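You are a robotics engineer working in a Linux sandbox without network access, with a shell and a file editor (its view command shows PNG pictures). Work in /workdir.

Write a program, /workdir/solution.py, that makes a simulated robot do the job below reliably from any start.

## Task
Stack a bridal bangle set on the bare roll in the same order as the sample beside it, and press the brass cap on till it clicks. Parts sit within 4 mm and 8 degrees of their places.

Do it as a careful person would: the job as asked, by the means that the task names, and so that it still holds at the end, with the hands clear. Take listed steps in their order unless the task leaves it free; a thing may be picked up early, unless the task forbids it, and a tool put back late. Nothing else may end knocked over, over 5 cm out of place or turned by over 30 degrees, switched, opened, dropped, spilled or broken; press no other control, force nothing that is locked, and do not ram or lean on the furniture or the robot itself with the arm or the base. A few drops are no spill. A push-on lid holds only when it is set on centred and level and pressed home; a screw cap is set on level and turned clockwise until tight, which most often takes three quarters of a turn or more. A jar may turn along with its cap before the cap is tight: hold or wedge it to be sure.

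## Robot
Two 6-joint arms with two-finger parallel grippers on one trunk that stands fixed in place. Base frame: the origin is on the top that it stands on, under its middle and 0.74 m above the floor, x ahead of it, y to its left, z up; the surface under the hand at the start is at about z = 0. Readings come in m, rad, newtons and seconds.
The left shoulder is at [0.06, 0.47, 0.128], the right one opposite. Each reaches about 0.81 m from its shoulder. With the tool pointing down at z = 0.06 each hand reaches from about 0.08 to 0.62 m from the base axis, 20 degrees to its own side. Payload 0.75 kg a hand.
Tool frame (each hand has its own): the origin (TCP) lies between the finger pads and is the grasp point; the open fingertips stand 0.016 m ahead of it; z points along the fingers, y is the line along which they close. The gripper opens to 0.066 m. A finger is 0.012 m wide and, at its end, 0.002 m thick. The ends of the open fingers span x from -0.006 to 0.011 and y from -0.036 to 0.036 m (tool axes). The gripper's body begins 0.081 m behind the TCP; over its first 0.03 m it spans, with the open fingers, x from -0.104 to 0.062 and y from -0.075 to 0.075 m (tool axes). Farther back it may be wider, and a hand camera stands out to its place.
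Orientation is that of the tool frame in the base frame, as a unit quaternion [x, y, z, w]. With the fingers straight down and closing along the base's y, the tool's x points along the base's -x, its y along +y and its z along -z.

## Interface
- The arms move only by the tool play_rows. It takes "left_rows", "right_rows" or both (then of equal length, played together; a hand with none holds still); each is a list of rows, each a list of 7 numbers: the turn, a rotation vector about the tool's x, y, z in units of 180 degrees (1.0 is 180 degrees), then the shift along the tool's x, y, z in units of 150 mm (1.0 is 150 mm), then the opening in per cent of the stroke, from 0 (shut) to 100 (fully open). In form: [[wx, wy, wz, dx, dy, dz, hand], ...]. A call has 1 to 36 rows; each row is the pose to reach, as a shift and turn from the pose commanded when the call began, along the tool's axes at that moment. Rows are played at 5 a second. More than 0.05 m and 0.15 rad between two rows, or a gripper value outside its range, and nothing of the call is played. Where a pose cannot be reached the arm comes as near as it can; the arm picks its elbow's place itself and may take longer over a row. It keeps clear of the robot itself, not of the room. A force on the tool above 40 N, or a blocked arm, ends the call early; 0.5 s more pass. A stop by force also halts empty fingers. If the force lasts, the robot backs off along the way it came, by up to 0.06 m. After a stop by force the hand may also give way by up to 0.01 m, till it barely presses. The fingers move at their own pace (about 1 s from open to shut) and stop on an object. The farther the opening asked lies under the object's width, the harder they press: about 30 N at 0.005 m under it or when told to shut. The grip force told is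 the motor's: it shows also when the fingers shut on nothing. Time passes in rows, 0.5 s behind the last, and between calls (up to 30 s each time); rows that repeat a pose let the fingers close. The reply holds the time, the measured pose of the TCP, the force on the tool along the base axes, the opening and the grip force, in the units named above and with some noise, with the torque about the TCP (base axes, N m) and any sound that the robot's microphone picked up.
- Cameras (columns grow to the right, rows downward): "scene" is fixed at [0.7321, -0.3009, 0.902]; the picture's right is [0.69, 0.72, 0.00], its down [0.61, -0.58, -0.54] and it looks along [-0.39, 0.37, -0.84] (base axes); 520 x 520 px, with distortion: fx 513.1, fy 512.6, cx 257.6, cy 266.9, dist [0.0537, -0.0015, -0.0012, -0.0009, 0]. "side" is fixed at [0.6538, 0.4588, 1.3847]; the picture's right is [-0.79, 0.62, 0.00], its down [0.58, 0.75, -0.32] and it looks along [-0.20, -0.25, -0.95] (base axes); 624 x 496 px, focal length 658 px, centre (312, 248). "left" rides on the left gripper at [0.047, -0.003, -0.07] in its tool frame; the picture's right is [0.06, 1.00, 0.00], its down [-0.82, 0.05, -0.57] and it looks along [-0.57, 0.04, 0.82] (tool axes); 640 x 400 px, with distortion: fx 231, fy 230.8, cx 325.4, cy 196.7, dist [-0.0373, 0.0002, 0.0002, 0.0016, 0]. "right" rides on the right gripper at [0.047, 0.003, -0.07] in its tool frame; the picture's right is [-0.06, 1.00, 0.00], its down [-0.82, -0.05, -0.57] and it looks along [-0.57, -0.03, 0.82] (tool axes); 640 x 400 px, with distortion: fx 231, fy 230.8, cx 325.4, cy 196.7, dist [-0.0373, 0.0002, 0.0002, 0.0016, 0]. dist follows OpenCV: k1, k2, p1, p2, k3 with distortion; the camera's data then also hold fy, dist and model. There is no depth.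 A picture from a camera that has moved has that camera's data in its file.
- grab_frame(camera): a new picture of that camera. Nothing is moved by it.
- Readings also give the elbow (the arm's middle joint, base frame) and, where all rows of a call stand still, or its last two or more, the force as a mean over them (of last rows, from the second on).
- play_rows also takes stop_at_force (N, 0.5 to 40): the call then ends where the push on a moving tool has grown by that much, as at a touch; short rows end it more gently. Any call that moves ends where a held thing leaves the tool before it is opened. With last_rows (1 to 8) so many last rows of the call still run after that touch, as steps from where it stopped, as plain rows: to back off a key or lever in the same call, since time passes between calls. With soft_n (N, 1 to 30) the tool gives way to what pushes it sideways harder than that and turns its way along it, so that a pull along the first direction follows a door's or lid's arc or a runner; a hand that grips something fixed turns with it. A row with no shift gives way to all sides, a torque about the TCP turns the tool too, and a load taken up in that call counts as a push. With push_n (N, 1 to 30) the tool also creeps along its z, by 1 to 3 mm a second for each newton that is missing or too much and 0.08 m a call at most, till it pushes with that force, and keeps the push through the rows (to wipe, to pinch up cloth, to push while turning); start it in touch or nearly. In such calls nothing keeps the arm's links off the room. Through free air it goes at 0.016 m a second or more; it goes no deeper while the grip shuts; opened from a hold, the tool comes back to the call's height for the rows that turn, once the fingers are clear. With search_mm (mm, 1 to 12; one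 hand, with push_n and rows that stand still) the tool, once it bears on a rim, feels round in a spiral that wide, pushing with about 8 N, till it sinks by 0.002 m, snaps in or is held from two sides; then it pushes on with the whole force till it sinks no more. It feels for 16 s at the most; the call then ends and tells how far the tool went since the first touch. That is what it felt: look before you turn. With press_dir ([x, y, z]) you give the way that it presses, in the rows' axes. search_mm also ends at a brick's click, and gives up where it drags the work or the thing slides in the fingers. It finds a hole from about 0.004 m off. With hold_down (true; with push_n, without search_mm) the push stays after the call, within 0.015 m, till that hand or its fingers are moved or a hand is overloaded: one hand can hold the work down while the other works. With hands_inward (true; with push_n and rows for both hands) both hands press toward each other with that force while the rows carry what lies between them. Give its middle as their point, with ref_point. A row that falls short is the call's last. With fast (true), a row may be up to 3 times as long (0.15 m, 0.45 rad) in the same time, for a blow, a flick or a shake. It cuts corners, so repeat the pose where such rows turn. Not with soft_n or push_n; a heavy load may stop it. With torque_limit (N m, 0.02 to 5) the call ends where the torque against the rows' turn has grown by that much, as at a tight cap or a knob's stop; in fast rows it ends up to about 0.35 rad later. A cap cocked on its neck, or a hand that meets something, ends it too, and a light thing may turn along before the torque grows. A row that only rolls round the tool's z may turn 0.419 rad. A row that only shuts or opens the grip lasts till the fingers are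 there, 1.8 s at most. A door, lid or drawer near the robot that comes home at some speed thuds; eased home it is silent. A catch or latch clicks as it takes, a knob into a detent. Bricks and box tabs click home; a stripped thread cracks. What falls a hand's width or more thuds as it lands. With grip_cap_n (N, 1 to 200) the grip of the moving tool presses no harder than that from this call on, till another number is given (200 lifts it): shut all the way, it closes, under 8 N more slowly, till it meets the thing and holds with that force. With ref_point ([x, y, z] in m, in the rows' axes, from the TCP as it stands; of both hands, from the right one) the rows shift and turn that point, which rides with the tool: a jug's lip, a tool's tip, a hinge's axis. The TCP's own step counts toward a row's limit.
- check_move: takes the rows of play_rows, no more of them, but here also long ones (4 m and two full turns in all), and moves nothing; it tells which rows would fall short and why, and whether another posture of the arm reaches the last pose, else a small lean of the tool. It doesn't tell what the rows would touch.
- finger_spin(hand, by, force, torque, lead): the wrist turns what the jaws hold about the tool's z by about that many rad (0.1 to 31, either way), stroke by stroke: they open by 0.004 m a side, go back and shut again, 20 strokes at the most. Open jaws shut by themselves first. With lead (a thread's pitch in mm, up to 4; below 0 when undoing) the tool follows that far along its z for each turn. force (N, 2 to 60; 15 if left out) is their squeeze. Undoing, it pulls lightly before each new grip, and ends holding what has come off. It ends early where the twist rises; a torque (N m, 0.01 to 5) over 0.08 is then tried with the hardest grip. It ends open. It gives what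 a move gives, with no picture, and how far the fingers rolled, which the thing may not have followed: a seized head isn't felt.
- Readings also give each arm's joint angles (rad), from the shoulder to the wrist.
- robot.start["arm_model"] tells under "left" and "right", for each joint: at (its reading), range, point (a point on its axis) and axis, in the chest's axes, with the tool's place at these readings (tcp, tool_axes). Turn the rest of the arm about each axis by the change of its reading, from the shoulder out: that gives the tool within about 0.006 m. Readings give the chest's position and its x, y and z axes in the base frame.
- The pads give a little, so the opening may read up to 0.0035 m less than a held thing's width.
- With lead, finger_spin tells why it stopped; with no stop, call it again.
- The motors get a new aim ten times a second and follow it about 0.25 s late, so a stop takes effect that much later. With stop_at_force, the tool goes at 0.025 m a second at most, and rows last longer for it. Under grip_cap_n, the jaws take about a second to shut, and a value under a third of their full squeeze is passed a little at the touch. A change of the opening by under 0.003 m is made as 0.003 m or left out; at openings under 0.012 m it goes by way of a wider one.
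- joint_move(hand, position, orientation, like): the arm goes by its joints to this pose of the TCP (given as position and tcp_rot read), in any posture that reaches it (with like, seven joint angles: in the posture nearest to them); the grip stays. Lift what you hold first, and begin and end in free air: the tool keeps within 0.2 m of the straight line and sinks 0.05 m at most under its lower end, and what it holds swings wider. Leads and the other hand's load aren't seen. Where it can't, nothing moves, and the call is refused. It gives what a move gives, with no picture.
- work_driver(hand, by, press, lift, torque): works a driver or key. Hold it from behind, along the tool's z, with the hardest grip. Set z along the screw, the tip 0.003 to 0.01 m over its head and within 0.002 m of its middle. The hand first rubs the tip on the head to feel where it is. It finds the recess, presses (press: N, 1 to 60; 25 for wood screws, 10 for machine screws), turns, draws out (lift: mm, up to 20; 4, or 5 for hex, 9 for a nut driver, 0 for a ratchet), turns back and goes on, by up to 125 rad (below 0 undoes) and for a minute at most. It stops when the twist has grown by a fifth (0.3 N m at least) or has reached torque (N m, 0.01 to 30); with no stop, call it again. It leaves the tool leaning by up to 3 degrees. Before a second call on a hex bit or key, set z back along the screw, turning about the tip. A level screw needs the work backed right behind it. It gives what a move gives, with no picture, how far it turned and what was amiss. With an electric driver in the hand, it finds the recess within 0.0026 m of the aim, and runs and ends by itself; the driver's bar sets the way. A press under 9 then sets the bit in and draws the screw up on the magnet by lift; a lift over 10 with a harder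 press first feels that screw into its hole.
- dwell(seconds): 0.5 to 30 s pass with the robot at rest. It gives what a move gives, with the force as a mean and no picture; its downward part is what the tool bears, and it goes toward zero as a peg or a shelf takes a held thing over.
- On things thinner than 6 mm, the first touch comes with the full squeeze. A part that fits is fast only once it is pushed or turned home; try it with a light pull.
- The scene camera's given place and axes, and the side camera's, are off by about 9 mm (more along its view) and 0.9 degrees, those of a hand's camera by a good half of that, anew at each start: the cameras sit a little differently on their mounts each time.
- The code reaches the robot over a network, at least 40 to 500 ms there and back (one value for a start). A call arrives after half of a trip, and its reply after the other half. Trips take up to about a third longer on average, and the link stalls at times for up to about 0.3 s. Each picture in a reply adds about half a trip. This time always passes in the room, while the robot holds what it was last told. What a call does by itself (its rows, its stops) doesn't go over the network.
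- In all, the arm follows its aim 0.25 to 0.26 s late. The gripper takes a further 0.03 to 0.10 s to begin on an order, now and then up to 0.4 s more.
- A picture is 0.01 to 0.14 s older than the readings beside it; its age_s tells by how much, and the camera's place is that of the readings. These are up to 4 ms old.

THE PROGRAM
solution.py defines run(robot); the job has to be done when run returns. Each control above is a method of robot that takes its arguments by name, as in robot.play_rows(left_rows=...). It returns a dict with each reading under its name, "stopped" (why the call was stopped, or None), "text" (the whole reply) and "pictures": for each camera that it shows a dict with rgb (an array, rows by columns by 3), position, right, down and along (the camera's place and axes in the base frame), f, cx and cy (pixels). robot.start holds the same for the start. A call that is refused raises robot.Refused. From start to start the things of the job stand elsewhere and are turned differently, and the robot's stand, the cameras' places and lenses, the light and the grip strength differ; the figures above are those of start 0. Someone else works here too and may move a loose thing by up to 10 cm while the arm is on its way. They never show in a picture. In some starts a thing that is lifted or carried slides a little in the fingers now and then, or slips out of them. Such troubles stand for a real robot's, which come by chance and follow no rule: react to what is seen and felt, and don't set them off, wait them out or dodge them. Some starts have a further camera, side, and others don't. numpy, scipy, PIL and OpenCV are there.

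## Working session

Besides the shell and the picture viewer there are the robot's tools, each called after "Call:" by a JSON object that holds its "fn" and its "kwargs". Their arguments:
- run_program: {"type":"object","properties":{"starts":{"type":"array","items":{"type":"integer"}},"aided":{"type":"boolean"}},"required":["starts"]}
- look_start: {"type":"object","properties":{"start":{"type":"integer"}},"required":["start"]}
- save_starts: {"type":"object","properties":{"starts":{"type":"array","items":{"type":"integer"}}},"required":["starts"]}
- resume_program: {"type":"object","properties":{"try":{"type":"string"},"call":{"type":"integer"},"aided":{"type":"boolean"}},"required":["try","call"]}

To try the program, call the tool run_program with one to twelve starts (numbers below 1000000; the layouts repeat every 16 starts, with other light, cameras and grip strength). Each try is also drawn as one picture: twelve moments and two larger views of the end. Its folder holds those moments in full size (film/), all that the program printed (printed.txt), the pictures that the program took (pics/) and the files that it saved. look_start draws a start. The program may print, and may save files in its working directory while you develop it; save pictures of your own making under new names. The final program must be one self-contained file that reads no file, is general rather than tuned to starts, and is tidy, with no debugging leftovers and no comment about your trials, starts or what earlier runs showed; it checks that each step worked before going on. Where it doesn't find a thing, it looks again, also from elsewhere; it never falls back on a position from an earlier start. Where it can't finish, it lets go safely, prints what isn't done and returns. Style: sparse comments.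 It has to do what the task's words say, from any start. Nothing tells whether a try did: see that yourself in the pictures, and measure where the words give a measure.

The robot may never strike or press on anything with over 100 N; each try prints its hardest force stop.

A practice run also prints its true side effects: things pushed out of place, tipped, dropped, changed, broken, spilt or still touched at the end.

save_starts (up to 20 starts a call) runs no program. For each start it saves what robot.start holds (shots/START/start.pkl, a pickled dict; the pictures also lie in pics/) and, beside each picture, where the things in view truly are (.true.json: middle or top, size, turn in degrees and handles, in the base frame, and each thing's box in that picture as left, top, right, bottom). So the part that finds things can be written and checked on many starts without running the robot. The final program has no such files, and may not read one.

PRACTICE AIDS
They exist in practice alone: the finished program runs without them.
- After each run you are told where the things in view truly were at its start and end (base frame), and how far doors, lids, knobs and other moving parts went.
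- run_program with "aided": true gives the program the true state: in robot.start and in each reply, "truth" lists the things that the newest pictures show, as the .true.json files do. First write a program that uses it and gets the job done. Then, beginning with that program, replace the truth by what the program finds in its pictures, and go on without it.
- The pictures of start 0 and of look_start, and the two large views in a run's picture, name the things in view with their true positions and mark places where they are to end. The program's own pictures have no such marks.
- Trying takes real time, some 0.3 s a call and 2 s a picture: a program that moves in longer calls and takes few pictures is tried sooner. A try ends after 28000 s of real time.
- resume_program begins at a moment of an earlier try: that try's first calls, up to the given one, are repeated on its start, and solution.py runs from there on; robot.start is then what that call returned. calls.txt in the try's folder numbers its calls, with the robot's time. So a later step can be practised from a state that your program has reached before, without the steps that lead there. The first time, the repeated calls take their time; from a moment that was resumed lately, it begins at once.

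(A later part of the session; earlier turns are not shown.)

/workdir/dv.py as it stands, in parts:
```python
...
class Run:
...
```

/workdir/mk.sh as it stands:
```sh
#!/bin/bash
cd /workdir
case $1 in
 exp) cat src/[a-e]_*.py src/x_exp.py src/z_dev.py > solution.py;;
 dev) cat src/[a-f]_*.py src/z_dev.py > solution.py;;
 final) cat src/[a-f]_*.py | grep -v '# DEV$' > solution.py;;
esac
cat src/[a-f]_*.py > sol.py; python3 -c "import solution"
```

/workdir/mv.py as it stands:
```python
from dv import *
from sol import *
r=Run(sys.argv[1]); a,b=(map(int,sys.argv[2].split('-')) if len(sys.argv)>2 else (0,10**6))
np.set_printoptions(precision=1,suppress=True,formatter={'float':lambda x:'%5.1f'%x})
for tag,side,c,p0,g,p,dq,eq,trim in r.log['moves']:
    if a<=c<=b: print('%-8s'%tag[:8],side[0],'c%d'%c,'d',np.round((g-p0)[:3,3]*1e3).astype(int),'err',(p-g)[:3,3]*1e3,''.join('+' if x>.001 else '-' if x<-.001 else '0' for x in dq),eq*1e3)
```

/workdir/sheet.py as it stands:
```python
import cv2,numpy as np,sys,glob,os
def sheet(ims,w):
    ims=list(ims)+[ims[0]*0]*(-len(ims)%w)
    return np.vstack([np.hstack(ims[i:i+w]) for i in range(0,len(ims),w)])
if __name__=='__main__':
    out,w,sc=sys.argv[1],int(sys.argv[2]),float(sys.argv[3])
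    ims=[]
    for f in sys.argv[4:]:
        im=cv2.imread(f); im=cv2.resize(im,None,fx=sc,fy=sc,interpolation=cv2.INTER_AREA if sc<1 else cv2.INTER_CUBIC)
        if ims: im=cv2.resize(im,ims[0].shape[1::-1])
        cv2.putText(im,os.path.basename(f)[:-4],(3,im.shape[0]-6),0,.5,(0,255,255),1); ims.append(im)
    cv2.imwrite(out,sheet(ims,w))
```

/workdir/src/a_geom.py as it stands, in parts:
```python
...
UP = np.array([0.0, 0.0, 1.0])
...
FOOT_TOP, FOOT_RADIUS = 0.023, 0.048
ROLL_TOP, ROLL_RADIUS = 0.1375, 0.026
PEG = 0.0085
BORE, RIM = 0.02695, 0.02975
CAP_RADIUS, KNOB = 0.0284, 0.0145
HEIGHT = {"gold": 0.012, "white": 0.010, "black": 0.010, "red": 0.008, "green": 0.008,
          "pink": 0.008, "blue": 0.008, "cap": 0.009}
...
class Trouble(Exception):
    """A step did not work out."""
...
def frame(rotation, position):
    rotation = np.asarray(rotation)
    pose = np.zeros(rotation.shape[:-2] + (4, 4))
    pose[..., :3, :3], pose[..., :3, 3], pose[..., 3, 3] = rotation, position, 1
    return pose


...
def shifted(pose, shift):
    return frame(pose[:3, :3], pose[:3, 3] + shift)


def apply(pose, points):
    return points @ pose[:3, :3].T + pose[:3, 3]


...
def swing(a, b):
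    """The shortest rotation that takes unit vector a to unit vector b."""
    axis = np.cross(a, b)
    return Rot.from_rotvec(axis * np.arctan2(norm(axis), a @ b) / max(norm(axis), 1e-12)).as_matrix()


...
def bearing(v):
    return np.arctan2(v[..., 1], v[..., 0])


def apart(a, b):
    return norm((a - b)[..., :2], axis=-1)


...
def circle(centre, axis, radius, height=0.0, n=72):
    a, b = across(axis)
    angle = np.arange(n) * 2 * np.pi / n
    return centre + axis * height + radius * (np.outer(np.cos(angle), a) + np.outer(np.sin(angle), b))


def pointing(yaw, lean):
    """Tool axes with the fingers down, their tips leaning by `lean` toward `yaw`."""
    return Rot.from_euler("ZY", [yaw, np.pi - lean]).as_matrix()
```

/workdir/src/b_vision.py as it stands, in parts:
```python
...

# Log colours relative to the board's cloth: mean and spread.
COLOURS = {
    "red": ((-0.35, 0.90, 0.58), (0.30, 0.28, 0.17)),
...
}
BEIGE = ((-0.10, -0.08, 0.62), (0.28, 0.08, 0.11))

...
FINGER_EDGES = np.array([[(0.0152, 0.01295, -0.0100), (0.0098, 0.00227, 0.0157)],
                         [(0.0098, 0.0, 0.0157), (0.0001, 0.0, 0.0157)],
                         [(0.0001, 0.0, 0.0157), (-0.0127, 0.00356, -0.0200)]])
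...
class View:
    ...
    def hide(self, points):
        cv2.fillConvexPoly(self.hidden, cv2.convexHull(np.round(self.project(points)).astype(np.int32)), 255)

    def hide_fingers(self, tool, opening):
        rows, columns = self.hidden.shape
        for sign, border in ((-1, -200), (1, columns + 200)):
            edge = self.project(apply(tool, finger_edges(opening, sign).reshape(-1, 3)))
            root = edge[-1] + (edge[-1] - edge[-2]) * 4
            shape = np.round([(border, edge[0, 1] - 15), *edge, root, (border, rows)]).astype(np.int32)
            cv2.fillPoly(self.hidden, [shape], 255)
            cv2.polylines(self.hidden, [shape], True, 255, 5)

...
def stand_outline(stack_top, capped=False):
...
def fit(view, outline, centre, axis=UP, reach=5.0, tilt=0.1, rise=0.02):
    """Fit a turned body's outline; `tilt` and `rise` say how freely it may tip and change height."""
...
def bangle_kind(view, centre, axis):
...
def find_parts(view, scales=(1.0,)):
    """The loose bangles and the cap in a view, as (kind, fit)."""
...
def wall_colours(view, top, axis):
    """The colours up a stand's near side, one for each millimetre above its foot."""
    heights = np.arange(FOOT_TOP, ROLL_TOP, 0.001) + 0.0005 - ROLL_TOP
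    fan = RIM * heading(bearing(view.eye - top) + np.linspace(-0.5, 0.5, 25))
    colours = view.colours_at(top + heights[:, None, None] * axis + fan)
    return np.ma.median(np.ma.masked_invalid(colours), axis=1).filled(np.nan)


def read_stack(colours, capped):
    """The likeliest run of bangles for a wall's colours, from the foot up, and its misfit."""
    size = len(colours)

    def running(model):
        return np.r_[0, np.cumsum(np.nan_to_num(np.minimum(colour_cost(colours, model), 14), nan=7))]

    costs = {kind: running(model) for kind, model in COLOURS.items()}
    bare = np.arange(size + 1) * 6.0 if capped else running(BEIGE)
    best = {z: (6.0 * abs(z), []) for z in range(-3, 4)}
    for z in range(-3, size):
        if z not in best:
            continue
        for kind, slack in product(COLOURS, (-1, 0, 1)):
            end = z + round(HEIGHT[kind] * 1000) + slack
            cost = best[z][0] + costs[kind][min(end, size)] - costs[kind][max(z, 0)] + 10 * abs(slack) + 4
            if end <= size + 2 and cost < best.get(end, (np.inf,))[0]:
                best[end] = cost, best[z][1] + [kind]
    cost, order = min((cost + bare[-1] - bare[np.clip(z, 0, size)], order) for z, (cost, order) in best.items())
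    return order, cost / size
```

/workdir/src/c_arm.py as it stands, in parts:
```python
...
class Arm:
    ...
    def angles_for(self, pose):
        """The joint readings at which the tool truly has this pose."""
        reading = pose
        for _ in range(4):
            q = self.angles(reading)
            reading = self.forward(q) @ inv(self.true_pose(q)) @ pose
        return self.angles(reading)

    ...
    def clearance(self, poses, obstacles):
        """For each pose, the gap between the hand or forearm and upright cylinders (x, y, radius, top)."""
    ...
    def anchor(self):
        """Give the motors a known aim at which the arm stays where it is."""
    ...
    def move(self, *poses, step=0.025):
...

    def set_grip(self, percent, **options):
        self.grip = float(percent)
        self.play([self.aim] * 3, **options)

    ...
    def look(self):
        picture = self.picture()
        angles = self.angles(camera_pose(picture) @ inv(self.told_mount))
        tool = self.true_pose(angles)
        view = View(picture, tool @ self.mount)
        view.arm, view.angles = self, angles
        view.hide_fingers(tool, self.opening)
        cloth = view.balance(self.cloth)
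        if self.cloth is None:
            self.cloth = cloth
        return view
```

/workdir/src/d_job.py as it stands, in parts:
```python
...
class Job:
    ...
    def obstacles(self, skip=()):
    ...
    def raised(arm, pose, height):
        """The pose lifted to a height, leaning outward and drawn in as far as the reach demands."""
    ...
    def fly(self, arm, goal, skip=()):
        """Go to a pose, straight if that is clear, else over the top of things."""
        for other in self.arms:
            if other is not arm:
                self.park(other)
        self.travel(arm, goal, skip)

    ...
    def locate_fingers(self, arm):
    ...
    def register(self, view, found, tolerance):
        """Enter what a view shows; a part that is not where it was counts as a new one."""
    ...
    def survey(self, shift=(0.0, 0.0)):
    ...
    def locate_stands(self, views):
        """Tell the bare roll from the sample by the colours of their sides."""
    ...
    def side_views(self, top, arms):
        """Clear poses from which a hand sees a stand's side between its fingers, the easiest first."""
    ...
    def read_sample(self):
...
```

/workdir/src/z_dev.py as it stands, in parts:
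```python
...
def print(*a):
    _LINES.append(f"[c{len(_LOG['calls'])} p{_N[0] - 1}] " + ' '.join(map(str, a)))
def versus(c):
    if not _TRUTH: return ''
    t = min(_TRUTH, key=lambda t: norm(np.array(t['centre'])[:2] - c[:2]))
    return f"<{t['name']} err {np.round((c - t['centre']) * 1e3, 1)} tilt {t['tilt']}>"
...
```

```bash
cd /workdir && python3 - <<'EOF'
import re
p='src/b_vision.py'; s=open(p).read()
s=s.replace('''# Log colours relative to the board's cloth: mean and spread.
COLOURS = {''','''# Log colours relative to the board's cloth, as mean and spread: from above, and from the side.
COLOURS = {''')
s=s.replace('''BEIGE = (''','''WALLS = {
    "red": ((-0.85, 1.30, 1.00), (0.28, 0.28, 0.22)),
    "green": ((-0.85, -0.90, 0.52), (0.25, 0.24, 0.17)),
    "gold": ((-0.70, 0.17, 1.45), (0.42, 0.13, 0.30)),
    "white": ((-0.10, -0.11, 0.32), (0.22, 0.08, 0.12)),
    "black": ((-0.82, -0.16, 0.17), (0.27, 0.09, 0.14)),
    "pink": ((-0.45, 0.70, 0.28), (0.25, 0.18, 0.13)),
    "blue": ((-0.75, -0.28, -0.80), (0.28, 0.16, 0.28)),
}
BEIGE = (''')
s=s.replace("for kind, model in COLOURS.items()}","for kind, model in WALLS.items()}").replace("product(COLOURS, (-1, 0, 1))","product(WALLS, (-1, 0, 1))")
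s=s.replace('''    def hide_fingers(''','''    def hide_part(self, kind, centre, axis):
        half = HEIGHT[kind] / 2 + 0.001
        rims = np.stack([circle(centre, axis, r, z, 36) for r in (0 if kind == "cap" else BORE - 0.001, RIM + 0.001)
                         for z in (-half, half)], 1)
        for sector in np.concatenate([rims, np.roll(rims, 1, 0)], 1):
            self.hide(sector)

    def hide_fingers(''')
open(p,'w').write(s)
p='src/c_arm.py'; s=open(p).read()
s=s.replace('''    def set_grip(''','''    def settle(self, pose, tolerance=0.0008):
        for _ in range(3):
            if norm(self.pose[:3, 3] - pose[:3, 3]) > tolerance:
                self.move(pose)

    def set_grip(''')
s=s.replace("view.arm, view.angles = self, angles","view.arm, view.angles, view.tool = self, angles, tool")
s+='''

class Hold:
    """How a part sits between an arm's fingers: its centre and axis in tool axes."""

    def __init__(self, arm, kind, lean):
        self.arm, self.kind, self.lean = arm, kind, lean
        self.axis = UP @ pointing(0, lean)
        corner, x = FINGER_EDGES[1, 0], 0.005 + 0.003 * lean
        depth = (KNOB if kind == "cap" else HEIGHT[kind]) / 2 - 0.0008
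        self.centre = np.array([x, 0, corner[2] - (depth - (corner[0] - x) * np.sin(lean)) / np.cos(lean)])
        if kind == "cap":
            self.centre -= self.axis * (HEIGHT[kind] + KNOB) / 2

    def tool(self, yaw, centre, axis=UP):
        """The tool's pose that puts the part at a place."""
        rotation = pointing(yaw, self.lean)
        rotation = swing(rotation @ self.axis, axis) @ rotation
        return frame(rotation, centre - rotation @ self.centre)
'''
open(p,'w').write(s)
EOF
cat > src/e_work.py <<'EOF'

    # ---- handling the parts

    def best_yaw(self, hold, centre, axis, heights, skip):
        """The handiest way to turn the tool about a part at a place, and what it costs."""
        arm = hold.arm
        yaws = bearing(centre - arm.shoulder) + np.arange(-8, 9) * 0.2
        poses = np.array([shifted(pose, UP * z) for pose in (hold.tool(yaw, centre, axis) for yaw in yaws)
                          for z in heights])
        q = arm.angles_for(poses)
        freedom, gap = arm.freedom(q), arm.clearance(poses, self.obstacles(skip))
        cost = (0.3 * abs(q[:, 3]) + 0.1 * abs(q[:, 5]) + 2 * np.maximum(0.3 - freedom, 0)
                + 40 * np.maximum(0.02 - gap, 0) + 100 * ((freedom < 0) | (gap < 0.002)))
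        return min(zip(cost.reshape(len(yaws), -1).max(1), yaws))

    def plan(self, part):
        """The hold in which an arm can both take a part and bring it down the roll."""
        options = []
        for arm, lean in product(self.arms, np.arange(0.0, 0.9, 0.08)):
            if apart(part.centre, arm.shoulder) < 0.76:
                hold = Hold(arm, part.kind, lean)
                taking, yaw = self.best_yaw(hold, part.centre, part.axis, (0, 0.05), [part])
                placing, _ = self.best_yaw(hold, self.roll, UP, (self.seat(part.kind) - ROLL_TOP, 0.025), ["roll"])
                options.append((taking + placing + abs(lean - (0 if part.kind == "cap" else 0.24)), hold, yaw))
        return min(options, key=lambda o: o[0], default=(np.inf, None, None))

    def stack_top(self):
        return FOOT_TOP + sum(HEIGHT[kind] for kind in self.stacked)

    def seat(self, kind):
        return (ROLL_TOP if kind == "cap" else self.stack_top()) + HEIGHT[kind] / 2

    def sight(self, arm, part):
        """Look at a part from close by and refresh its place."""
        view = arm.look()
        result = fit(view, partial(part_outline, part.kind), part.centre, part.axis, reach=8.0)
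        kind = "cap" if part.kind == "cap" else bangle_kind(view, result.centre, result.axis)
        print("sight", part.kind, kind, (result.centre - part.centre) * 1e3, result.centre, result.axis, round(result.quality, 2), round(result.seen, 2))  # DEV
        if result.quality < 0.6:
            self.parts.remove(part)
            self.register(view, find_parts(view), 0.015)
            raise Trouble(f"the {part.kind} part is not where it was")
        part.centre, part.axis = result.centre, result.axis if result.axis[2] < np.cos(0.07) else UP

    def pick(self, part):
        cost, hold, yaw = self.plan(part)
        print("plan", part.kind, part.centre, round(cost, 2), hold.arm.side, hold.lean, yaw)  # DEV
        self.fly(hold.arm, hold.tool(yaw, part.centre + 0.05 * UP, part.axis), [part])
        self.sight(hold.arm, part)
        cost, hold, yaw = self.plan(part)
        arm = hold.arm
        self.fly(arm, hold.tool(yaw, part.centre + 0.022 * part.axis, part.axis), [part])
        self.sight(arm, part)
        goal = hold.tool(yaw, part.centre, part.axis)
        arm.move(shifted(goal, 0.012 * part.axis), goal)
        arm.settle(goal)
        arm.set_grip(0)
        print("gripped", arm.opening, arm.reply[arm.side + "_finger_force"], (arm.pose - goal)[:3, 3] * 1e3)  # DEV
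        self.parts.remove(part)
        arm.move(shifted(goal, 0.035 * UP))
        self.check_hold(hold, arm.look())
        return hold

    def check_hold(self, hold, view):
        result = fit(view, partial(part_outline, hold.kind), apply(view.tool, hold.centre), view.tool[:3, :3] @ hold.axis, reach=8.0)
        centre, axis = apply(inv(view.tool), result.centre), result.axis @ view.tool[:3, :3]
        print("held", hold.kind, hold.arm.opening, (centre - hold.centre) * 1e3, np.degrees(np.cross(hold.axis, axis)), round(result.quality, 2), round(result.seen, 2))  # DEV
        hold.centre, hold.axis = centre, axis
        view.hide_part(hold.kind, result.centre, result.axis)

    def sight_roll(self, view):
        result = fit(view, stand_outline(self.stack_top()), self.roll, reach=8.0, tilt=0.0005, rise=0.0005)
        print("roll", (result.centre - self.roll) * 1e3, result.centre, round(result.quality, 2), round(result.seen, 2), versus(result.centre))  # DEV
        self.roll = result.centre

    def place(self, hold):
        arm = hold.arm
        seat = self.seat(hold.kind) - ROLL_TOP
        _, yaw = self.best_yaw(hold, self.roll, UP, (seat, 0.025), ["roll"])
        over = hold.tool(yaw, self.roll + 0.025 * UP)
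        arm.move(self.raised(arm, arm.pose, 0.2), self.raised(arm, over, 0.2), over)
        for height in (0.010, None):
            view = arm.look()
            self.check_hold(hold, view)
            self.sight_roll(view)
            if height:
                arm.move(hold.tool(yaw, self.roll + height * UP))
        lean = np.arccos(-hold.axis[2])
        room = (hold.centre[2] + 0.075) / np.cos(lean) - max(PEG + 0.005 * np.tan(lean), 0.022 * np.tan(lean))
        depth = max(seat + 0.0015, -room)
        arm.settle(hold.tool(yaw, self.roll + 0.005 * UP))
        arm.move(hold.tool(yaw, self.roll + max(depth, -0.015) * UP), step=0.006)
        arm.look()  # DEV
        arm.move(hold.tool(yaw, self.roll + depth * UP), step=0.008)
        arm.look()  # DEV
        arm.set_grip(100)
        arm.move(hold.tool(yaw, self.roll + 0.03 * UP))

    def read_roll(self, arm):
        for arm, pose in self.side_views(self.roll, [arm]):
            self.fly(arm, pose)
            view = arm.look()
            self.sight_roll(view)
            order, misfit = read_stack(wall_colours(view, self.roll, UP), capped=False)
            print("stack", order, misfit)  # DEV
            return order
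EOF
cat > src/x_exp.py <<'EOF'


def run(robot):
    job = Job(robot)
    for arm in job.arms:
        arm.anchor()
    for arm in job.arms[::-1]:
        job.locate_fingers(arm)
    views = job.survey()
    job.locate_stands(views)
    job.parts = [p for p in job.parts if sum(p.votes.values()) > 1 and apart(p.centre, job.sample) > 0.06]
    job.order = job.read_sample()
    for kind in job.order[:4]:
        part = min((p for p in job.parts if p.kind == kind), key=lambda p: job.plan(p)[0])
        hold = job.pick(part)
        job.place(hold)
        job.stacked.append(kind)
        job.read_roll(hold.arm)
EOF
./mk.sh exp
```

```text
(no output)
```

Call:
{"fn": "run_program", "kwargs": {"starts": [0,2], "aided": true}}

```text
start 0: the program ran to its end; ended at 328 s after 151 calls; force stops 0; side effects: none; picture: runs/007_start0/film.png
truly, at the start (base frame, m): bare bangle roll middle [0.335, 0.148, 0.078], turned 90.0 degrees; beaded gold bangle middle [0.279, 0.018, 0.015], turned 90.0 degrees; red bangle middle [0.532, 0.494, 0.013], turned 98.0 degrees; carved white bangle middle [0.497, -0.181, 0.014], turned 125.0 degrees; red bangle middle [0.377, 0.278, 0.013], turned 90.0 degrees; green bangle middle [0.354, 0.003, 0.013], turned 175.0 degrees; studded black bangle middle [0.496, 0.273, 0.014], turned 3.0 degrees; studded black bangle middle [0.279, -0.08, 0.014], turned 90.0 degrees; green bangle middle [0.377, 0.376, 0.013], turned 90.0 degrees; red bangle middle [0.377, -0.08, 0.013], turned 90.0 degrees; carved white bangle middle [0.377, 0.493, 0.014], turned -61.0 degrees; red bangle middle [0.459, -0.069, 0.013], turned -164.0 degrees; beaded gold bangle middle [0.515, 0.385, 0.015], turned -13.0 degrees; brass roll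 cap middle [0.45, 0.185, 0.021], turned -95.0 degrees; sample bangle set middle [0.26, 0.308, 0.085], turned 90.0 degrees; blue bangle middle [0.377, -0.178, 0.013], turned 90.0 degrees
truly, at the end (base frame, m): bare bangle roll middle [0.335, 0.147, 0.078], turned 90.0 degrees; beaded gold bangle middle [0.279, 0.018, 0.015], turned 90.0 degrees; red bangle middle [0.336, 0.147, 0.039], turned 45.0 degrees; carved white bangle middle [0.497, -0.181, 0.014], turned 125.0 degrees; red bangle middle [0.335, 0.147, 0.057], turned 72.0 degrees; green bangle middle [0.354, 0.002, 0.013], turned 175.0 degrees; studded black bangle middle [0.496, 0.273, 0.014], turned 3.0 degrees; studded black bangle middle [0.279, -0.08, 0.014], turned 90.0 degrees; green bangle middle [0.377, 0.375, 0.013], turned 90.0 degrees; red bangle middle [0.377, -0.081, 0.013], turned 90.0 degrees; carved white bangle middle [0.336, 0.146, 0.048], turned -115.0 degrees; red bangle middle [0.459, -0.069, 0.013], turned -164.0 degrees; beaded gold bangle middle [0.336, 0.146, 0.029], turned -51.0 degrees; brass roll cap middle [0.45, 0.185, 0.021], turned -95.0 degrees; sample bangle set middle [0.26, 0.308, 0.085], turned 90.0 degrees; purple work board middle [0.365, 0.147, 0.005], turned 90.0 degrees
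[c151 p57] stack ['gold', 'red', 'white', 'red', 'gold'] 5.106761940446615
[c151 p57] real 264 cpu 19

start 2: the program ran to its end; ended at 320 s after 153 calls; force stops 0; side effects: none; picture: runs/007_start2/film.png
truly, at the start (base frame, m): bare bangle roll middle [0.32, -0.023, 0.078], turned 89.0 degrees; beaded gold bangle middle [0.27, -0.114, 0.015], turned -88.0 degrees; red bangle middle [0.53, 0.309, 0.013], turned -102.0 degrees; carved white bangle middle [0.511, -0.378, 0.014], turned -131.0 degrees; red bangle middle [0.365, 0.106, 0.013], turned 89.0 degrees; green bangle middle [0.359, -0.154, 0.013], turned 89.0 degrees; studded black bangle middle [0.532, 0.067, 0.012], turned -114.0 degrees; studded black bangle middle [0.277, -0.332, 0.014], turned -82.0 degrees; green bangle middle [0.361, 0.229, 0.013], turned 70.0 degrees; red bangle middle [0.357, -0.252, 0.013], turned 89.0 degrees; carved white bangle middle [0.368, 0.335, 0.014], turned 36.0 degrees; red bangle middle [0.513, -0.257, 0.013], turned -42.0 degrees; beaded gold bangle middle [0.509, 0.223, 0.015], turned -95.0 degrees; brass roll cap middle [0.442, -0.058, 0.021], turned 168.0 degrees; sample bangle set middle [0.249, 0.139, 0.085], turned 89.0 degrees; purple work board middle [0.35, -0.024, 0.005], turned 89.0 degrees
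truly, at the end (base frame, m): bare bangle roll middle [0.32, -0.022, 0.078], turned 89.0 degrees; beaded gold bangle middle [0.27, -0.114, 0.015], turned -88.0 degrees; red bangle middle [0.32, -0.022, 0.057], turned -149.0 degrees; carved white bangle middle [0.322, -0.022, 0.048], turned -86.0 degrees; red bangle middle [0.365, 0.106, 0.013], turned 89.0 degrees; green bangle middle [0.359, -0.154, 0.013], turned 89.0 degrees; studded black bangle middle [0.532, 0.067, 0.012], turned -114.0 degrees; studded black bangle middle [0.277, -0.332, 0.014], turned -82.0 degrees; green bangle middle [0.361, 0.229, 0.013], turned 70.0 degrees; red bangle middle [0.357, -0.252, 0.013], turned 89.0 degrees; carved white bangle middle [0.368, 0.335, 0.014], turned 36.0 degrees; red bangle middle [0.321, -0.023, 0.039], turned -7.0 degrees; beaded gold bangle middle [0.32, -0.023, 0.029], turned -119.0 degrees; brass roll cap middle [0.442, -0.058, 0.021], turned 168.0 degrees; sample bangle set middle [0.249, 0.139, 0.085], turned 89.0 degrees; purple work board middle [0.35, -0.024, 0.005], turned 89.0 degrees
[c153 p57] stack ['gold', 'red', 'white', 'red', 'gold'] 5.04046123591041
[c153 p57] real 260 cpu 18
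```

```bash
cd /workdir && for s in 0 2; do cut -c1-190 runs/007_start$s/dev.txt; done; python3 mv.py 007_start0 60-110 | cut -c1-70; python3 dv.py 007_start0 2 1 - 26-33
```

```text
[c56 p24] sample left Fit(centre=array([0.2452, 0.3107, 0.1372]), axis=array([-0.0002, -0.0002,  1.    ]), quality=np.float64(0.7990430622009569), seen=1.0) ['gold', 'red', 'white', 'red', '
[c58 p25] sample left Fit(centre=array([0.2467, 0.3101, 0.1374]), axis=array([-0.0001,  0.    ,  1.    ]), quality=np.float64(0.5980861244019139), seen=1.0) ['gold', 'red', 'white', 'red', '
[c58 p25] plan gold [0.5102 0.3891 0.015 ] 0.02 left 0.24 -0.17801613748564832
[c60 p26] sight gold gold [-2.3564 -0.2549  0.2158] [0.5078 0.3889 0.0152] [-0.0089  0.0006  1.    ] 0.95 1.0
[c62 p27] sight gold gold [-0.2273 -0.2952 -0.3304] [0.5076 0.3886 0.0149] [-0.0111  0.0019  0.9999] 0.96 1.0
[c64 p27] gripped 0.0582 29.7 [-0.2974 -1.4913 -0.3321]
[c66 p28] held gold 0.0582 [-0.1325 -0.0752 -0.4619] [-0.1794 -0.6697  0.0439] 1.0 0.83
[c68 p29] held gold 0.0582 [ 0.1025  0.0098 -0.2238] [-0.097   0.29    0.0216] 0.99 0.83
[c68 p29] roll [-1.9544  1.8436 -0.906 ] [0.3298 0.1498 0.1366] 0.97 0.71 <bare bangle roll err [-5.2  1.8 58.6] tilt 0>
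[c70 p30] held gold 0.0582 [ 0.0327 -0.0172 -0.0637] [-0.0149  0.0514  0.0033] 0.99 0.83
[c70 p30] roll [ 0.124  -0.3028  0.1084] [0.3299 0.1495 0.1367] 0.97 0.78 <bare bangle roll err [-5.1  1.5 58.7] tilt 0>
[c81 p33] roll [-0.7596  0.0347  0.955 ] [0.3291 0.1495 0.1377] 0.79 1.0 <bare bangle roll err [-5.9  2.5 59.7] tilt 0>
[c81 p33] stack ['gold', 'gold'] 5.2823881705584705
[c81 p33] plan red [0.5262 0.4977 0.013 ] 0.02 left 0.24 0.05916250959563478
[c83 p34] sight red red [-2.0795 -0.1282  0.4988] [0.5241 0.4976 0.0135] [0.0067 0.0068 1.    ] 0.82 1.0
[c85 p35] sight red red [-0.1878  0.0352 -0.663 ] [0.5239 0.4976 0.0129] [-0.002   0.0092  1.    ] 0.84 1.0
[c87 p35] gripped 0.0591 30.3 [-0.2132 -1.5324 -0.6726]
[c89 p36] held red 0.0591 [-0.6644 -0.0469  0.2266] [ 0.1206 -1.1666 -0.0295] 0.95 0.88
[c91 p37] held red 0.0591 [ 0.1354 -0.0169 -0.0979] [-0.5169 -0.0285  0.1153] 0.92 0.88
[c91 p37] roll [ 0.5704  0.0869 -0.8301] [0.3297 0.1496 0.1368] 0.82 0.82 <bare bangle roll err [-5.3  2.6 58.8] tilt 0>
[c93 p38] held red 0.0591 [ 0.0461 -0.034  -0.1512] [-0.069   0.0778  0.0148] 0.93 0.88
[c93 p38] roll [ 0.2135 -0.1613 -0.2536] [0.3299 0.1495 0.1366] 0.8 0.83 <bare bangle roll err [-5.1  2.5 58.6] tilt 0>
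[c104 p41] roll [-0.6477 -0.0521  0.9054] [0.3293 0.1494 0.1375] 0.81 1.0 <bare bangle roll err [-5.7  2.4 59.5] tilt 0>
[c104 p41] stack ['gold', 'red', 'gold'] 5.315909730965756
[c104 p41] plan white [0.3707 0.4948 0.014 ] 0.1 left 0.16 0.0795205537655834
[c106 p42] sight white white [-1.8353 -0.4017  0.8096] [0.3688 0.4944 0.0148] [0.0155 0.0044 0.9999] 0.94 1.0
[c108 p43] sight white white [-0.3505 -0.1687 -0.4822] [0.3685 0.4943 0.0143] [0.0037 0.0012 1.    ] 0.96 1.0
[c113 p43] gripped 0.0591 30.5 [-0.362  -0.7228 -0.5291]
[c115 p44] held white 0.0591 [-0.484  -0.0612 -0.2606] [-0.1045 -0.2645  0.0169] 0.9 0.84
[c117 p45] held white 0.0591 [ 0.2131  0.0124 -0.3154] [-0.1203  0.4294  0.018 ] 0.95 0.83
[c117 p45] roll [ 0.6349  0.4153 -0.8438] [0.3299 0.1498 0.1366] 0.84 0.85 <bare bangle roll err [-5.1  2.8 58.6] tilt 0>
[c119 p46] held white 0.0591 [-0.039   0.0336  0.0587] [ 0.1753 -0.0018 -0.0288] 0.97 0.84
[c119 p46] roll [ 0.0552 -0.2778  0.0941] [0.33   0.1495 0.1367] 0.81 0.86 <bare bangle roll err [-5.   2.5 58.7] tilt 0>
[c128 p49] roll [-0.5412 -0.0603  0.7509] [0.3294 0.1495 0.1375] 0.78 1.0 <bare bangle roll err [-5.6  2.5 59.5] tilt 0>
[c128 p49] stack ['gold', 'red', 'white'] 4.852770431165296
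[c128 p49] plan red [0.3721 0.2793 0.0134] 0.1 left 0.16 -0.5488531063378042
[c130 p50] sight red red [-1.3343  0.5087 -0.1967] [0.3708 0.2798 0.0132] [ 0.0155 -0.0162  0.9997] 0.77 1.0
[c132 p51] sight red red [-0.3034  0.1415 -0.3152] [0.3705 0.2799 0.0129] [-0.0072  0.0049  1.    ] 0.84 1.0
[c135 p51] gripped 0.0588 30.0 [ 0.7394 -0.05    0.7615]
[c137 p52] held red 0.0588 [ 0.1722 -0.0938  0.728 ] [-0.189  -1.1173  0.0305] 0.9 0.88
[c139 p53] held red 0.0588 [ 0.1868 -0.0291 -0.0152] [-0.2423 -0.229   0.035 ] 0.88 0.87
[c139 p53] roll [ 0.7261 -0.2866 -1.0124] [0.3302 0.1492 0.1365] 0.83 0.87 <red bangle err [ -4.8   1.2 -25.5] tilt 1>
[c141 p54] held red 0.0588 [ 0.0182  0.0093 -0.0515] [ 0.0604  0.1383 -0.0094] 0.88 0.87
[c141 p54] roll [-0.1336  0.1411 -0.1129] [0.33   0.1493 0.1364] 0.86 0.87 <bare bangle roll err [-5.   2.3 58.4] tilt 0>
[c151 p57] roll [-0.6719 -0.2777  1.2689] [0.3293 0.1491 0.1376] 0.76 1.0 <bare bangle roll err [-5.7  2.1 59.6] tilt 0>
[c151 p57] stack ['gold', 'red', 'white', 'red', 'gold'] 5.106761940446615
[c151 p57] real 264 cpu 19
[c56 p24] sample left Fit(centre=array([0.2353, 0.1391, 0.1374]), axis=array([-0.0001, -0.0001,  1.    ]), quality=np.float64(0.7980769230769231), seen=1.0) ['gold', 'red', 'white', 'red', '
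[c59 p25] sample right Fit(centre=array([0.2363, 0.1368, 0.1376]), axis=array([ 0.0001, -0.    ,  1.    ]), quality=np.float64(0.8133971291866029), seen=1.0) ['gold', 'red', 'white', 'red', 
[c59 p25] plan gold [0.5047 0.2214 0.0151] 0.09 left 0.24 -0.9099153959092477
[c62 p26] sight gold gold [-1.3352  0.6501 -1.3026] [0.5034 0.222  0.0138] [-0.0025  0.0054  1.    ] 0.95 1.0
[c64 p27] sight gold gold [-0.1745  0.0549  0.0214] [0.5032 0.2221 0.0138] [-0.0039  0.006   1.    ] 0.95 1.0
[c66 p27] gripped 0.059 25.0 [-0.4253  0.0843 -0.3805]
[c68 p28] held gold 0.059 [-0.7614 -0.1395  1.4179] [ 1.7369  0.6226 -0.425 ] 0.7 0.86
[c70 p29] held gold 0.059 [ 0.1313  0.1552 -1.7923] [-2.021  -1.1364  0.4813] 0.97 0.82
[c70 p29] roll [ 0.3719  1.7999 -1.4733] [ 0.3146 -0.0238  0.136 ] 0.93 0.73 <bare bangle roll err [-5.4 -0.8 58. ] tilt 0>
[c72 p30] held gold 0.059 [ 0.0337 -0.0006 -0.0811] [-0.0417  0.1317  0.0091] 0.97 0.82
[c72 p30] roll [ 0.0249  0.081  -0.3182] [ 0.3146 -0.0237  0.1357] 0.97 0.77 <beaded gold bangle err [ -5.4   0.3 -11.3] tilt 0>
[c81 p33] roll [-0.8376 -0.709   1.0048] [ 0.3138 -0.0244  0.1367] 0.84 1.0 <bare bangle roll err [-6.2 -1.4 58.7] tilt 0>
[c81 p33] stack ['gold', 'gold'] 5.124175324210192
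[c81 p33] plan red [ 0.5075 -0.2593  0.0128] 0.02 right 0.24 0.43982095752387984
[c84 p34] sight red red [-0.0862 -0.3169 -0.8167] [ 0.5075 -0.2596  0.012 ] [0.0073 0.0018 1.    ] 0.89 1.0
[c86 p35] sight red red [ 0.0948  0.3629 -0.3552] [ 0.5075 -0.2592  0.0116] [-0.0001  0.0048  1.    ] 0.88 1.0
[c88 p35] gripped 0.0592 25.4 [-0.1992 -0.1881 -0.4771]
[c90 p36] held red 0.0592 [ 0.2034 -0.044  -0.0095] [ 0.0112 -0.0211 -0.0027] 0.96 0.88
[c92 p37] held red 0.0592 [ 0.1509  0.0188 -0.1993] [-0.2052  0.3273  0.0502] 0.97 0.87
[c92 p37] roll [ 1.7025 -0.3531 -0.318 ] [ 0.3155 -0.0248  0.1364] 0.93 0.77 <bare bangle roll err [-4.5 -1.8 58.4] tilt 0>
[c94 p38] held red 0.0592 [-0.0084 -0.017   0.003 ] [-0.0401 -0.0462  0.0102] 0.97 0.88
[c94 p38] roll [ 0.0229 -0.0344  0.1536] [ 0.3155 -0.0248  0.1365] 0.95 0.81 <bare bangle roll err [-4.5 -1.8 58.5] tilt 0>
[c105 p41] roll [0.1989 0.2595 0.3156] [ 0.3157 -0.0245  0.1369] 0.89 1.0 <bare bangle roll err [-4.3 -1.5 58.9] tilt 0>
[c105 p41] stack ['gold', 'red'] 2.267557777159047
[c105 p41] plan white [ 0.5058 -0.3799  0.0139] 0.02 right 0.24 0.1991125670846636
[c107 p42] sight white white [-0.6806 -0.6025 -0.031 ] [ 0.5052 -0.3805  0.0139] [0.0174 0.0042 0.9998] 0.98 1.0
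[c109 p43] sight white white [-0.128   0.0075 -0.5075] [ 0.505  -0.3805  0.0134] [0.0115 0.0033 0.9999] 0.98 1.0
[c112 p43] gripped 0.0592 24.6 [-1.1759  0.4426 -0.0464]
[c114 p44] held white 0.0592 [-0.1274 -0.0474  0.2093] [-0.2024  0.3048  0.0495] 0.94 0.87
[c116 p45] held white 0.0592 [ 0.0928  0.0414 -0.1592] [ 0.0499  0.2214 -0.0133] 0.97 0.87
[c116 p45] roll [ 0.032  -0.1917 -0.181 ] [ 0.3157 -0.0247  0.1367] 0.9 0.7 <bare bangle roll err [-4.3 -1.7 58.7] tilt 0>
[c118 p46] held white 0.0592 [-0.0288  0.0273 -0.0003] [ 0.0255  0.0261 -0.0066] 0.98 0.88
[c118 p46] roll [-0.0209  0.2164 -0.0723] [ 0.3157 -0.0245  0.1366] 0.91 0.81 <bare bangle roll err [-4.3 -1.5 58.6] tilt 0>
[c128 p49] roll [-0.0624  0.4367  0.5266] [ 0.3157 -0.0241  0.1371] 0.9 1.0 <beaded gold bangle err [ -4.3  -1.1 108.1] tilt 0>
[c128 p49] stack ['gold', 'red', 'white'] 2.4665891327421465
[c128 p49] plan red [0.5257 0.3079 0.013 ] 0.02 left 0.24 -0.3351319584854759
[c131 p50] sight red red [-0.7534 -0.3412  1.0767] [0.5249 0.3075 0.0141] [0.1761 0.099  0.9794] 0.65 1.0
[c133 p51] sight red red [-0.0271 -0.2493 -0.2449] [0.5249 0.3073 0.0138] [0.1665 0.124  0.9782] 0.65 1.0
[c136 p51] gripped 0.0587 24.5 [-0.1533 -0.373  -0.0435]
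[c138 p52] held red 0.0587 [ 1.9917 -0.0453  2.1287] [-5.9865  7.2649  1.465 ] 0.98 0.87
[c140 p53] held red 0.0587 [ 0.0996  0.0386 -0.2994] [-0.1365 -0.0226  0.0552] 0.95 0.88
[c140 p53] roll [-0.9694  1.116  -0.9347] [ 0.3147 -0.023   0.1362] 0.86 0.58 <beaded gold bangle err [ -5.3   0.  107.2] tilt 0>
[c142 p54] held red 0.0587 [-0.0206 -0.0286  0.1016] [-0.1123 -0.2438  0.0722] 0.93 0.88
[c142 p54] roll [-0.3231 -0.2905 -0.1979] [ 0.3144 -0.0233  0.136 ] 0.83 0.68 <beaded gold bangle err [ -5.6  -0.3 107. ] tilt 0>
[c153 p57] roll [-0.2947 -0.6566  0.9112] [ 0.3141 -0.0239  0.1369] 0.87 1.0 <beaded gold bangle err [ -5.9  -0.9 107.9] tilt 0>
[c153 p57] stack ['gold', 'red', 'white', 'red', 'gold'] 5.04046123591041
[c153 p57] real 260 cpu 18
travel   l c61 d [ -2  -2 -28] err [ -0.3   0.1   0.3] -+++-- [ -0.7  
pick     l c63 d [  0   0 -23] err [  0.1  -0.7  -0.0] -+++-+ [  1.1  
pick     l c65 d [ 0  1 35] err [  0.5  -0.5  -0.5] +--+++ [  0.8  -4.
place    l c67 d [-177 -242  113] err [  0.1   0.1  -0.8] ----++ [ -0.
place    l c69 d [ -2   2 -15] err [  0.2  -0.4  -0.3] 0-+--- [  1.0  
settle   l c71 d [ 0  0 -5] err [ -0.8   0.6  -1.0] 0++--0 [  1.0   2.
settle   l c72 d [ 1 -1  1] err [ -0.5   1.0  -0.0] ++--+0 [ -3.6   0.
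settle   l c73 d [ 0 -1  0] err [ -0.6   0.5   0.2] -00+-- [ -0.7  -0.
place    l c74 d [  1   0 -20] err [  0.1  -0.1   1.5] 0+++-- [ -0.1  
place    l c76 d [  0   0 -65] err [ -0.0  -0.7   2.2] 0++0-0 [  1.5  
place    l c79 d [  0   1 106] err [  1.4   0.3   0.6] +---++ [ -4.4  
travel   l c80 d [-95  27 -44] err [ -2.7  -0.5  -2.0] --++-- [  5.6  
travel   l c82 d [293 324 -56] err [ -0.3  -0.4  -0.1] ++---+ [  0.9  
travel   l c84 d [ -2   0 -27] err [ -1.1  -0.4  -0.4] 0++0-- [  1.3  
pick     l c86 d [  1   0 -22] err [ -0.3  -0.2  -0.3] +++--+ [  1.2  
pick     l c88 d [ 0  2 36] err [ -0.6  -0.3  -0.8] +--0++ [  0.8   2.
place    l c90 d [-195 -349  116] err [  1.5  -0.1  -1.2] ----+- [ -0.
place    l c92 d [ -1   0 -15] err [ -0.2  -0.4   0.6] +++--+ [  2.5  
settle   l c94 d [ 1  0 -6] err [ -0.9   0.9  -0.9] +++--+ [  2.4   1.
settle   l c95 d [ 1 -1  1] err [  1.2  -1.2  -0.7] ++--0+ [ -2.3  -3.
settle   l c96 d [-1  1  1] err [ -0.5   1.0  -0.1] --+++- [ -0.9   2.
place    l c97 d [  0  -1 -20] err [  0.4   0.2  -0.1] -++0-- [ -1.1  
place    l c99 d [  0   0 -66] err [  0.3  -0.1   2.2] -++--0 [  0.0  
place    l c102 d [ -1   1 109] err [  0.5  -0.5  -1.6] +--0+- [ -2.5 
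travel   l c103 d [-94  27 -44] err [ -1.2  -0.7  -0.2] --++-- [  3.8 
travel   l c105 d [137 322 -58] err [  1.6  -0.6   0.6] +++--+ [  2.0 
travel   l c107 d [ -3   0 -28] err [  0.0   1.4   0.1] ++++-+ [ -5.4 
pick     l c109 d [  0  -2 -23] err [ -0.8   1.7  -0.8] -+++-- [ -7.2 
settle   l c110 d [ 1 -2  1] err [ -0.9   1.7   0.4] -0-++- [ -7.3   0
```

View /workdir/v/o.png

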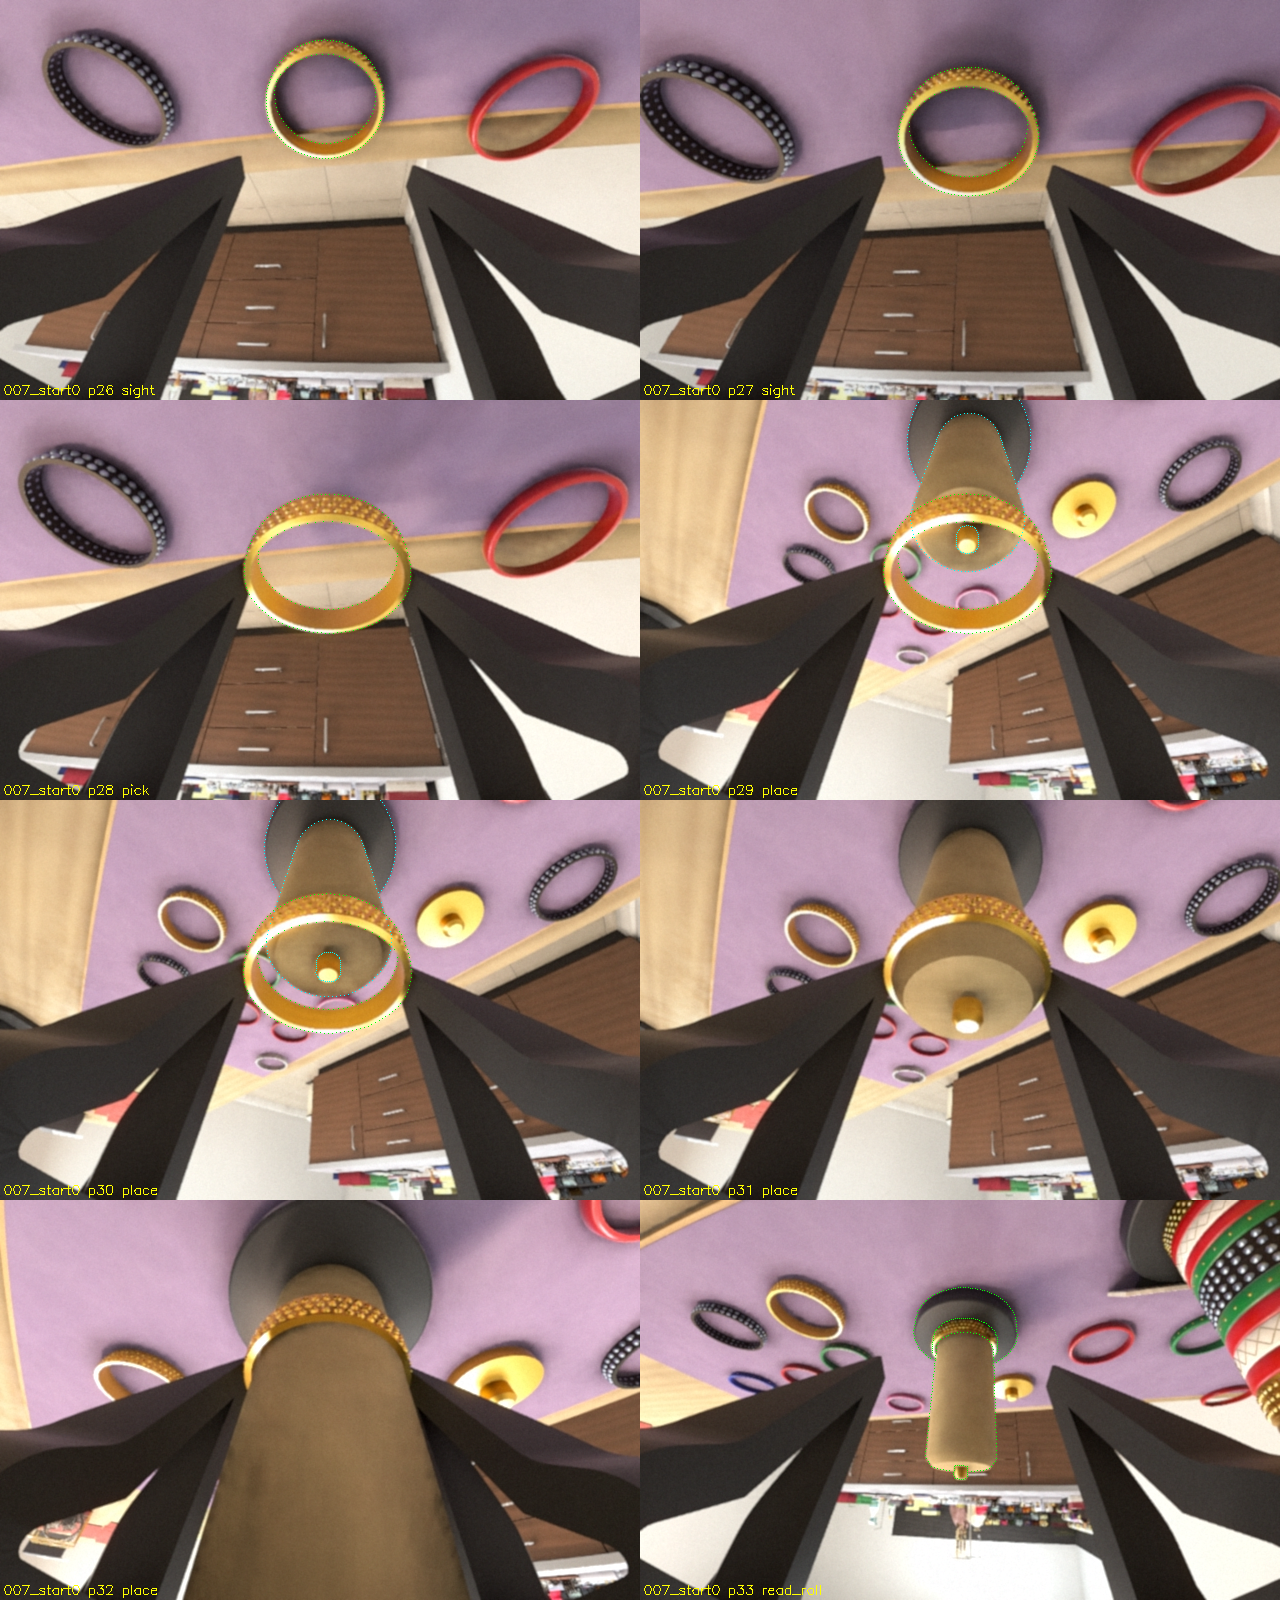

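```bash
cd /workdir && for s in 0 2; do python3 mv.py 007_start$s 60-210 | grep -E " -6[0-9]\] err" | grep place; done; cat > t14.py <<'EOF'
from dv import *
from sol import *
for d in sorted(glob.glob('runs/007*')):
    r=Run(d[5:])
    for f in r.log['fits']:
        if r.views[f['n']]['tag']!='read_roll': continue
        v=r.view(f['n']); c=wall_colours(v,f['r'][0],f['r'][1])
        print(v.meta['side'],c[42],c[50],c[70],c[100],c[110])
r=Run('007_start0')
for i in range(72,80):
    n,k,a=r.log['calls'][i]; print(i+1,n,a.get('left_position'),a.get('left_wrist_force'),a.get('clock'))
EOF
python3 t14.py; python3 dv.py 007_start2 2 2 170,0,490,270 50 51 28 52 53 54
```

```text
place    l c76 d [  0   0 -65] err [ -0.0  -0.7   2.2] 0++0-0 [  1.5   3.7   2.4  -1.3  -2.5   2.3]
place    l c99 d [  0   0 -66] err [  0.3  -0.1   2.2] -++--0 [  0.0   4.0   2.2  -1.2  -3.3   1.6]
place    l c123 d [  1  -1 -64] err [ -0.4  -0.6   1.6] +++--- [  0.3   2.6   1.9   3.3  -2.7  -5.3]
place    l c146 d [  0   0 -64] err [ -0.1  -0.1   0.1] -+++-0 [  0.5  -0.7   1.8  -0.4  -3.0   1.2]
place    l c76 d [ -1   0 -64] err [ -0.6  -0.6   2.1] 0++--+ [  0.9   1.8   3.9   1.8  -4.4  -1.2]
place    r c100 d [  1   0 -68] err [ -0.8   0.4   1.4] 0++0-0 [ -1.1  -0.4   6.4  -1.7  -9.8   1.1]
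place    l c148 d [  0  -1 -64] err [  0.0   0.3  -0.4] 0++--+ [ -0.2   0.4  -2.0  -0.3   1.4   2.9]
left [-0.5259  0.0539  0.7044] [-0.5296  0.0568  0.712 ] [-0.4844  0.0635  0.744 ] [-0.5048  0.0374  0.7723] [-0.4475  0.0367  0.7687]
left [-0.5215  0.0543  0.7012] [-0.5263  0.0472  0.7108] [-0.4883  0.0422  0.7393] [-0.4974  0.0416  0.7526] [-0.4519  0.041   0.7617]
left [-0.5348  0.0462  0.7098] [-0.5177  0.0552  0.7057] [-0.4573  0.0467  0.732 ] [-0.5138  0.0368  0.7751] [-0.4436  0.0372  0.7662]
left [-0.8169  0.1379  0.7346] [-0.533   0.0699  0.7222] [-0.4778  0.0478  0.7469] [-0.5086  0.0405  0.7566] [-0.4441  0.0328  0.7597]
left [-0.5453  0.0495  0.6848] [-0.565   0.0593  0.7039] [-0.529   0.0368  0.7293] [-0.5473  0.025   0.7301] [-0.5027  0.0295  0.7395]
right [-0.0296 -0.0207  0.6733] [-0.0272 -0.0173  0.6854] [-0.0099 -0.0098  0.6972] [-0.0607  0.      0.7227] [-0.0761  0.0082  0.7395]
right [-0.0222 -0.02    0.6768] [-0.0247 -0.0143  0.6877] [-0.016  -0.0079  0.7027] [-0.063   0.0028  0.732 ] [-0.0581  0.0032  0.7354]
left [-0.8657  0.1008  0.6901] [-0.575   0.0631  0.706 ] [-0.5218  0.0404  0.7179] [-0.5318  0.0251  0.7438] [-0.49    0.0247  0.7448]
73 play_rows [0.3327, 0.1389, 0.1573] [1.0, -1.0, 0.5] 167.2
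74 play_rows [0.3334, 0.1382, 0.1386] [-0.4, 2.5, 5.4] 169.3
75 grab_frame None None None
76 play_rows [0.333, 0.1373, 0.0758] [-0.3, 1.3, 17.6] 172.9
77 grab_frame None None None
78 play_rows [0.3332, 0.1371, 0.0758] [-0.3, 0.8, 16.2] 175.1
79 play_rows [0.3348, 0.1389, 0.1828] [1.0, -0.7, -5.1] 177.7
80 play_rows [0.231, 0.162, 0.1364] [-0.8, -0.4, 3.7] 182.2
```

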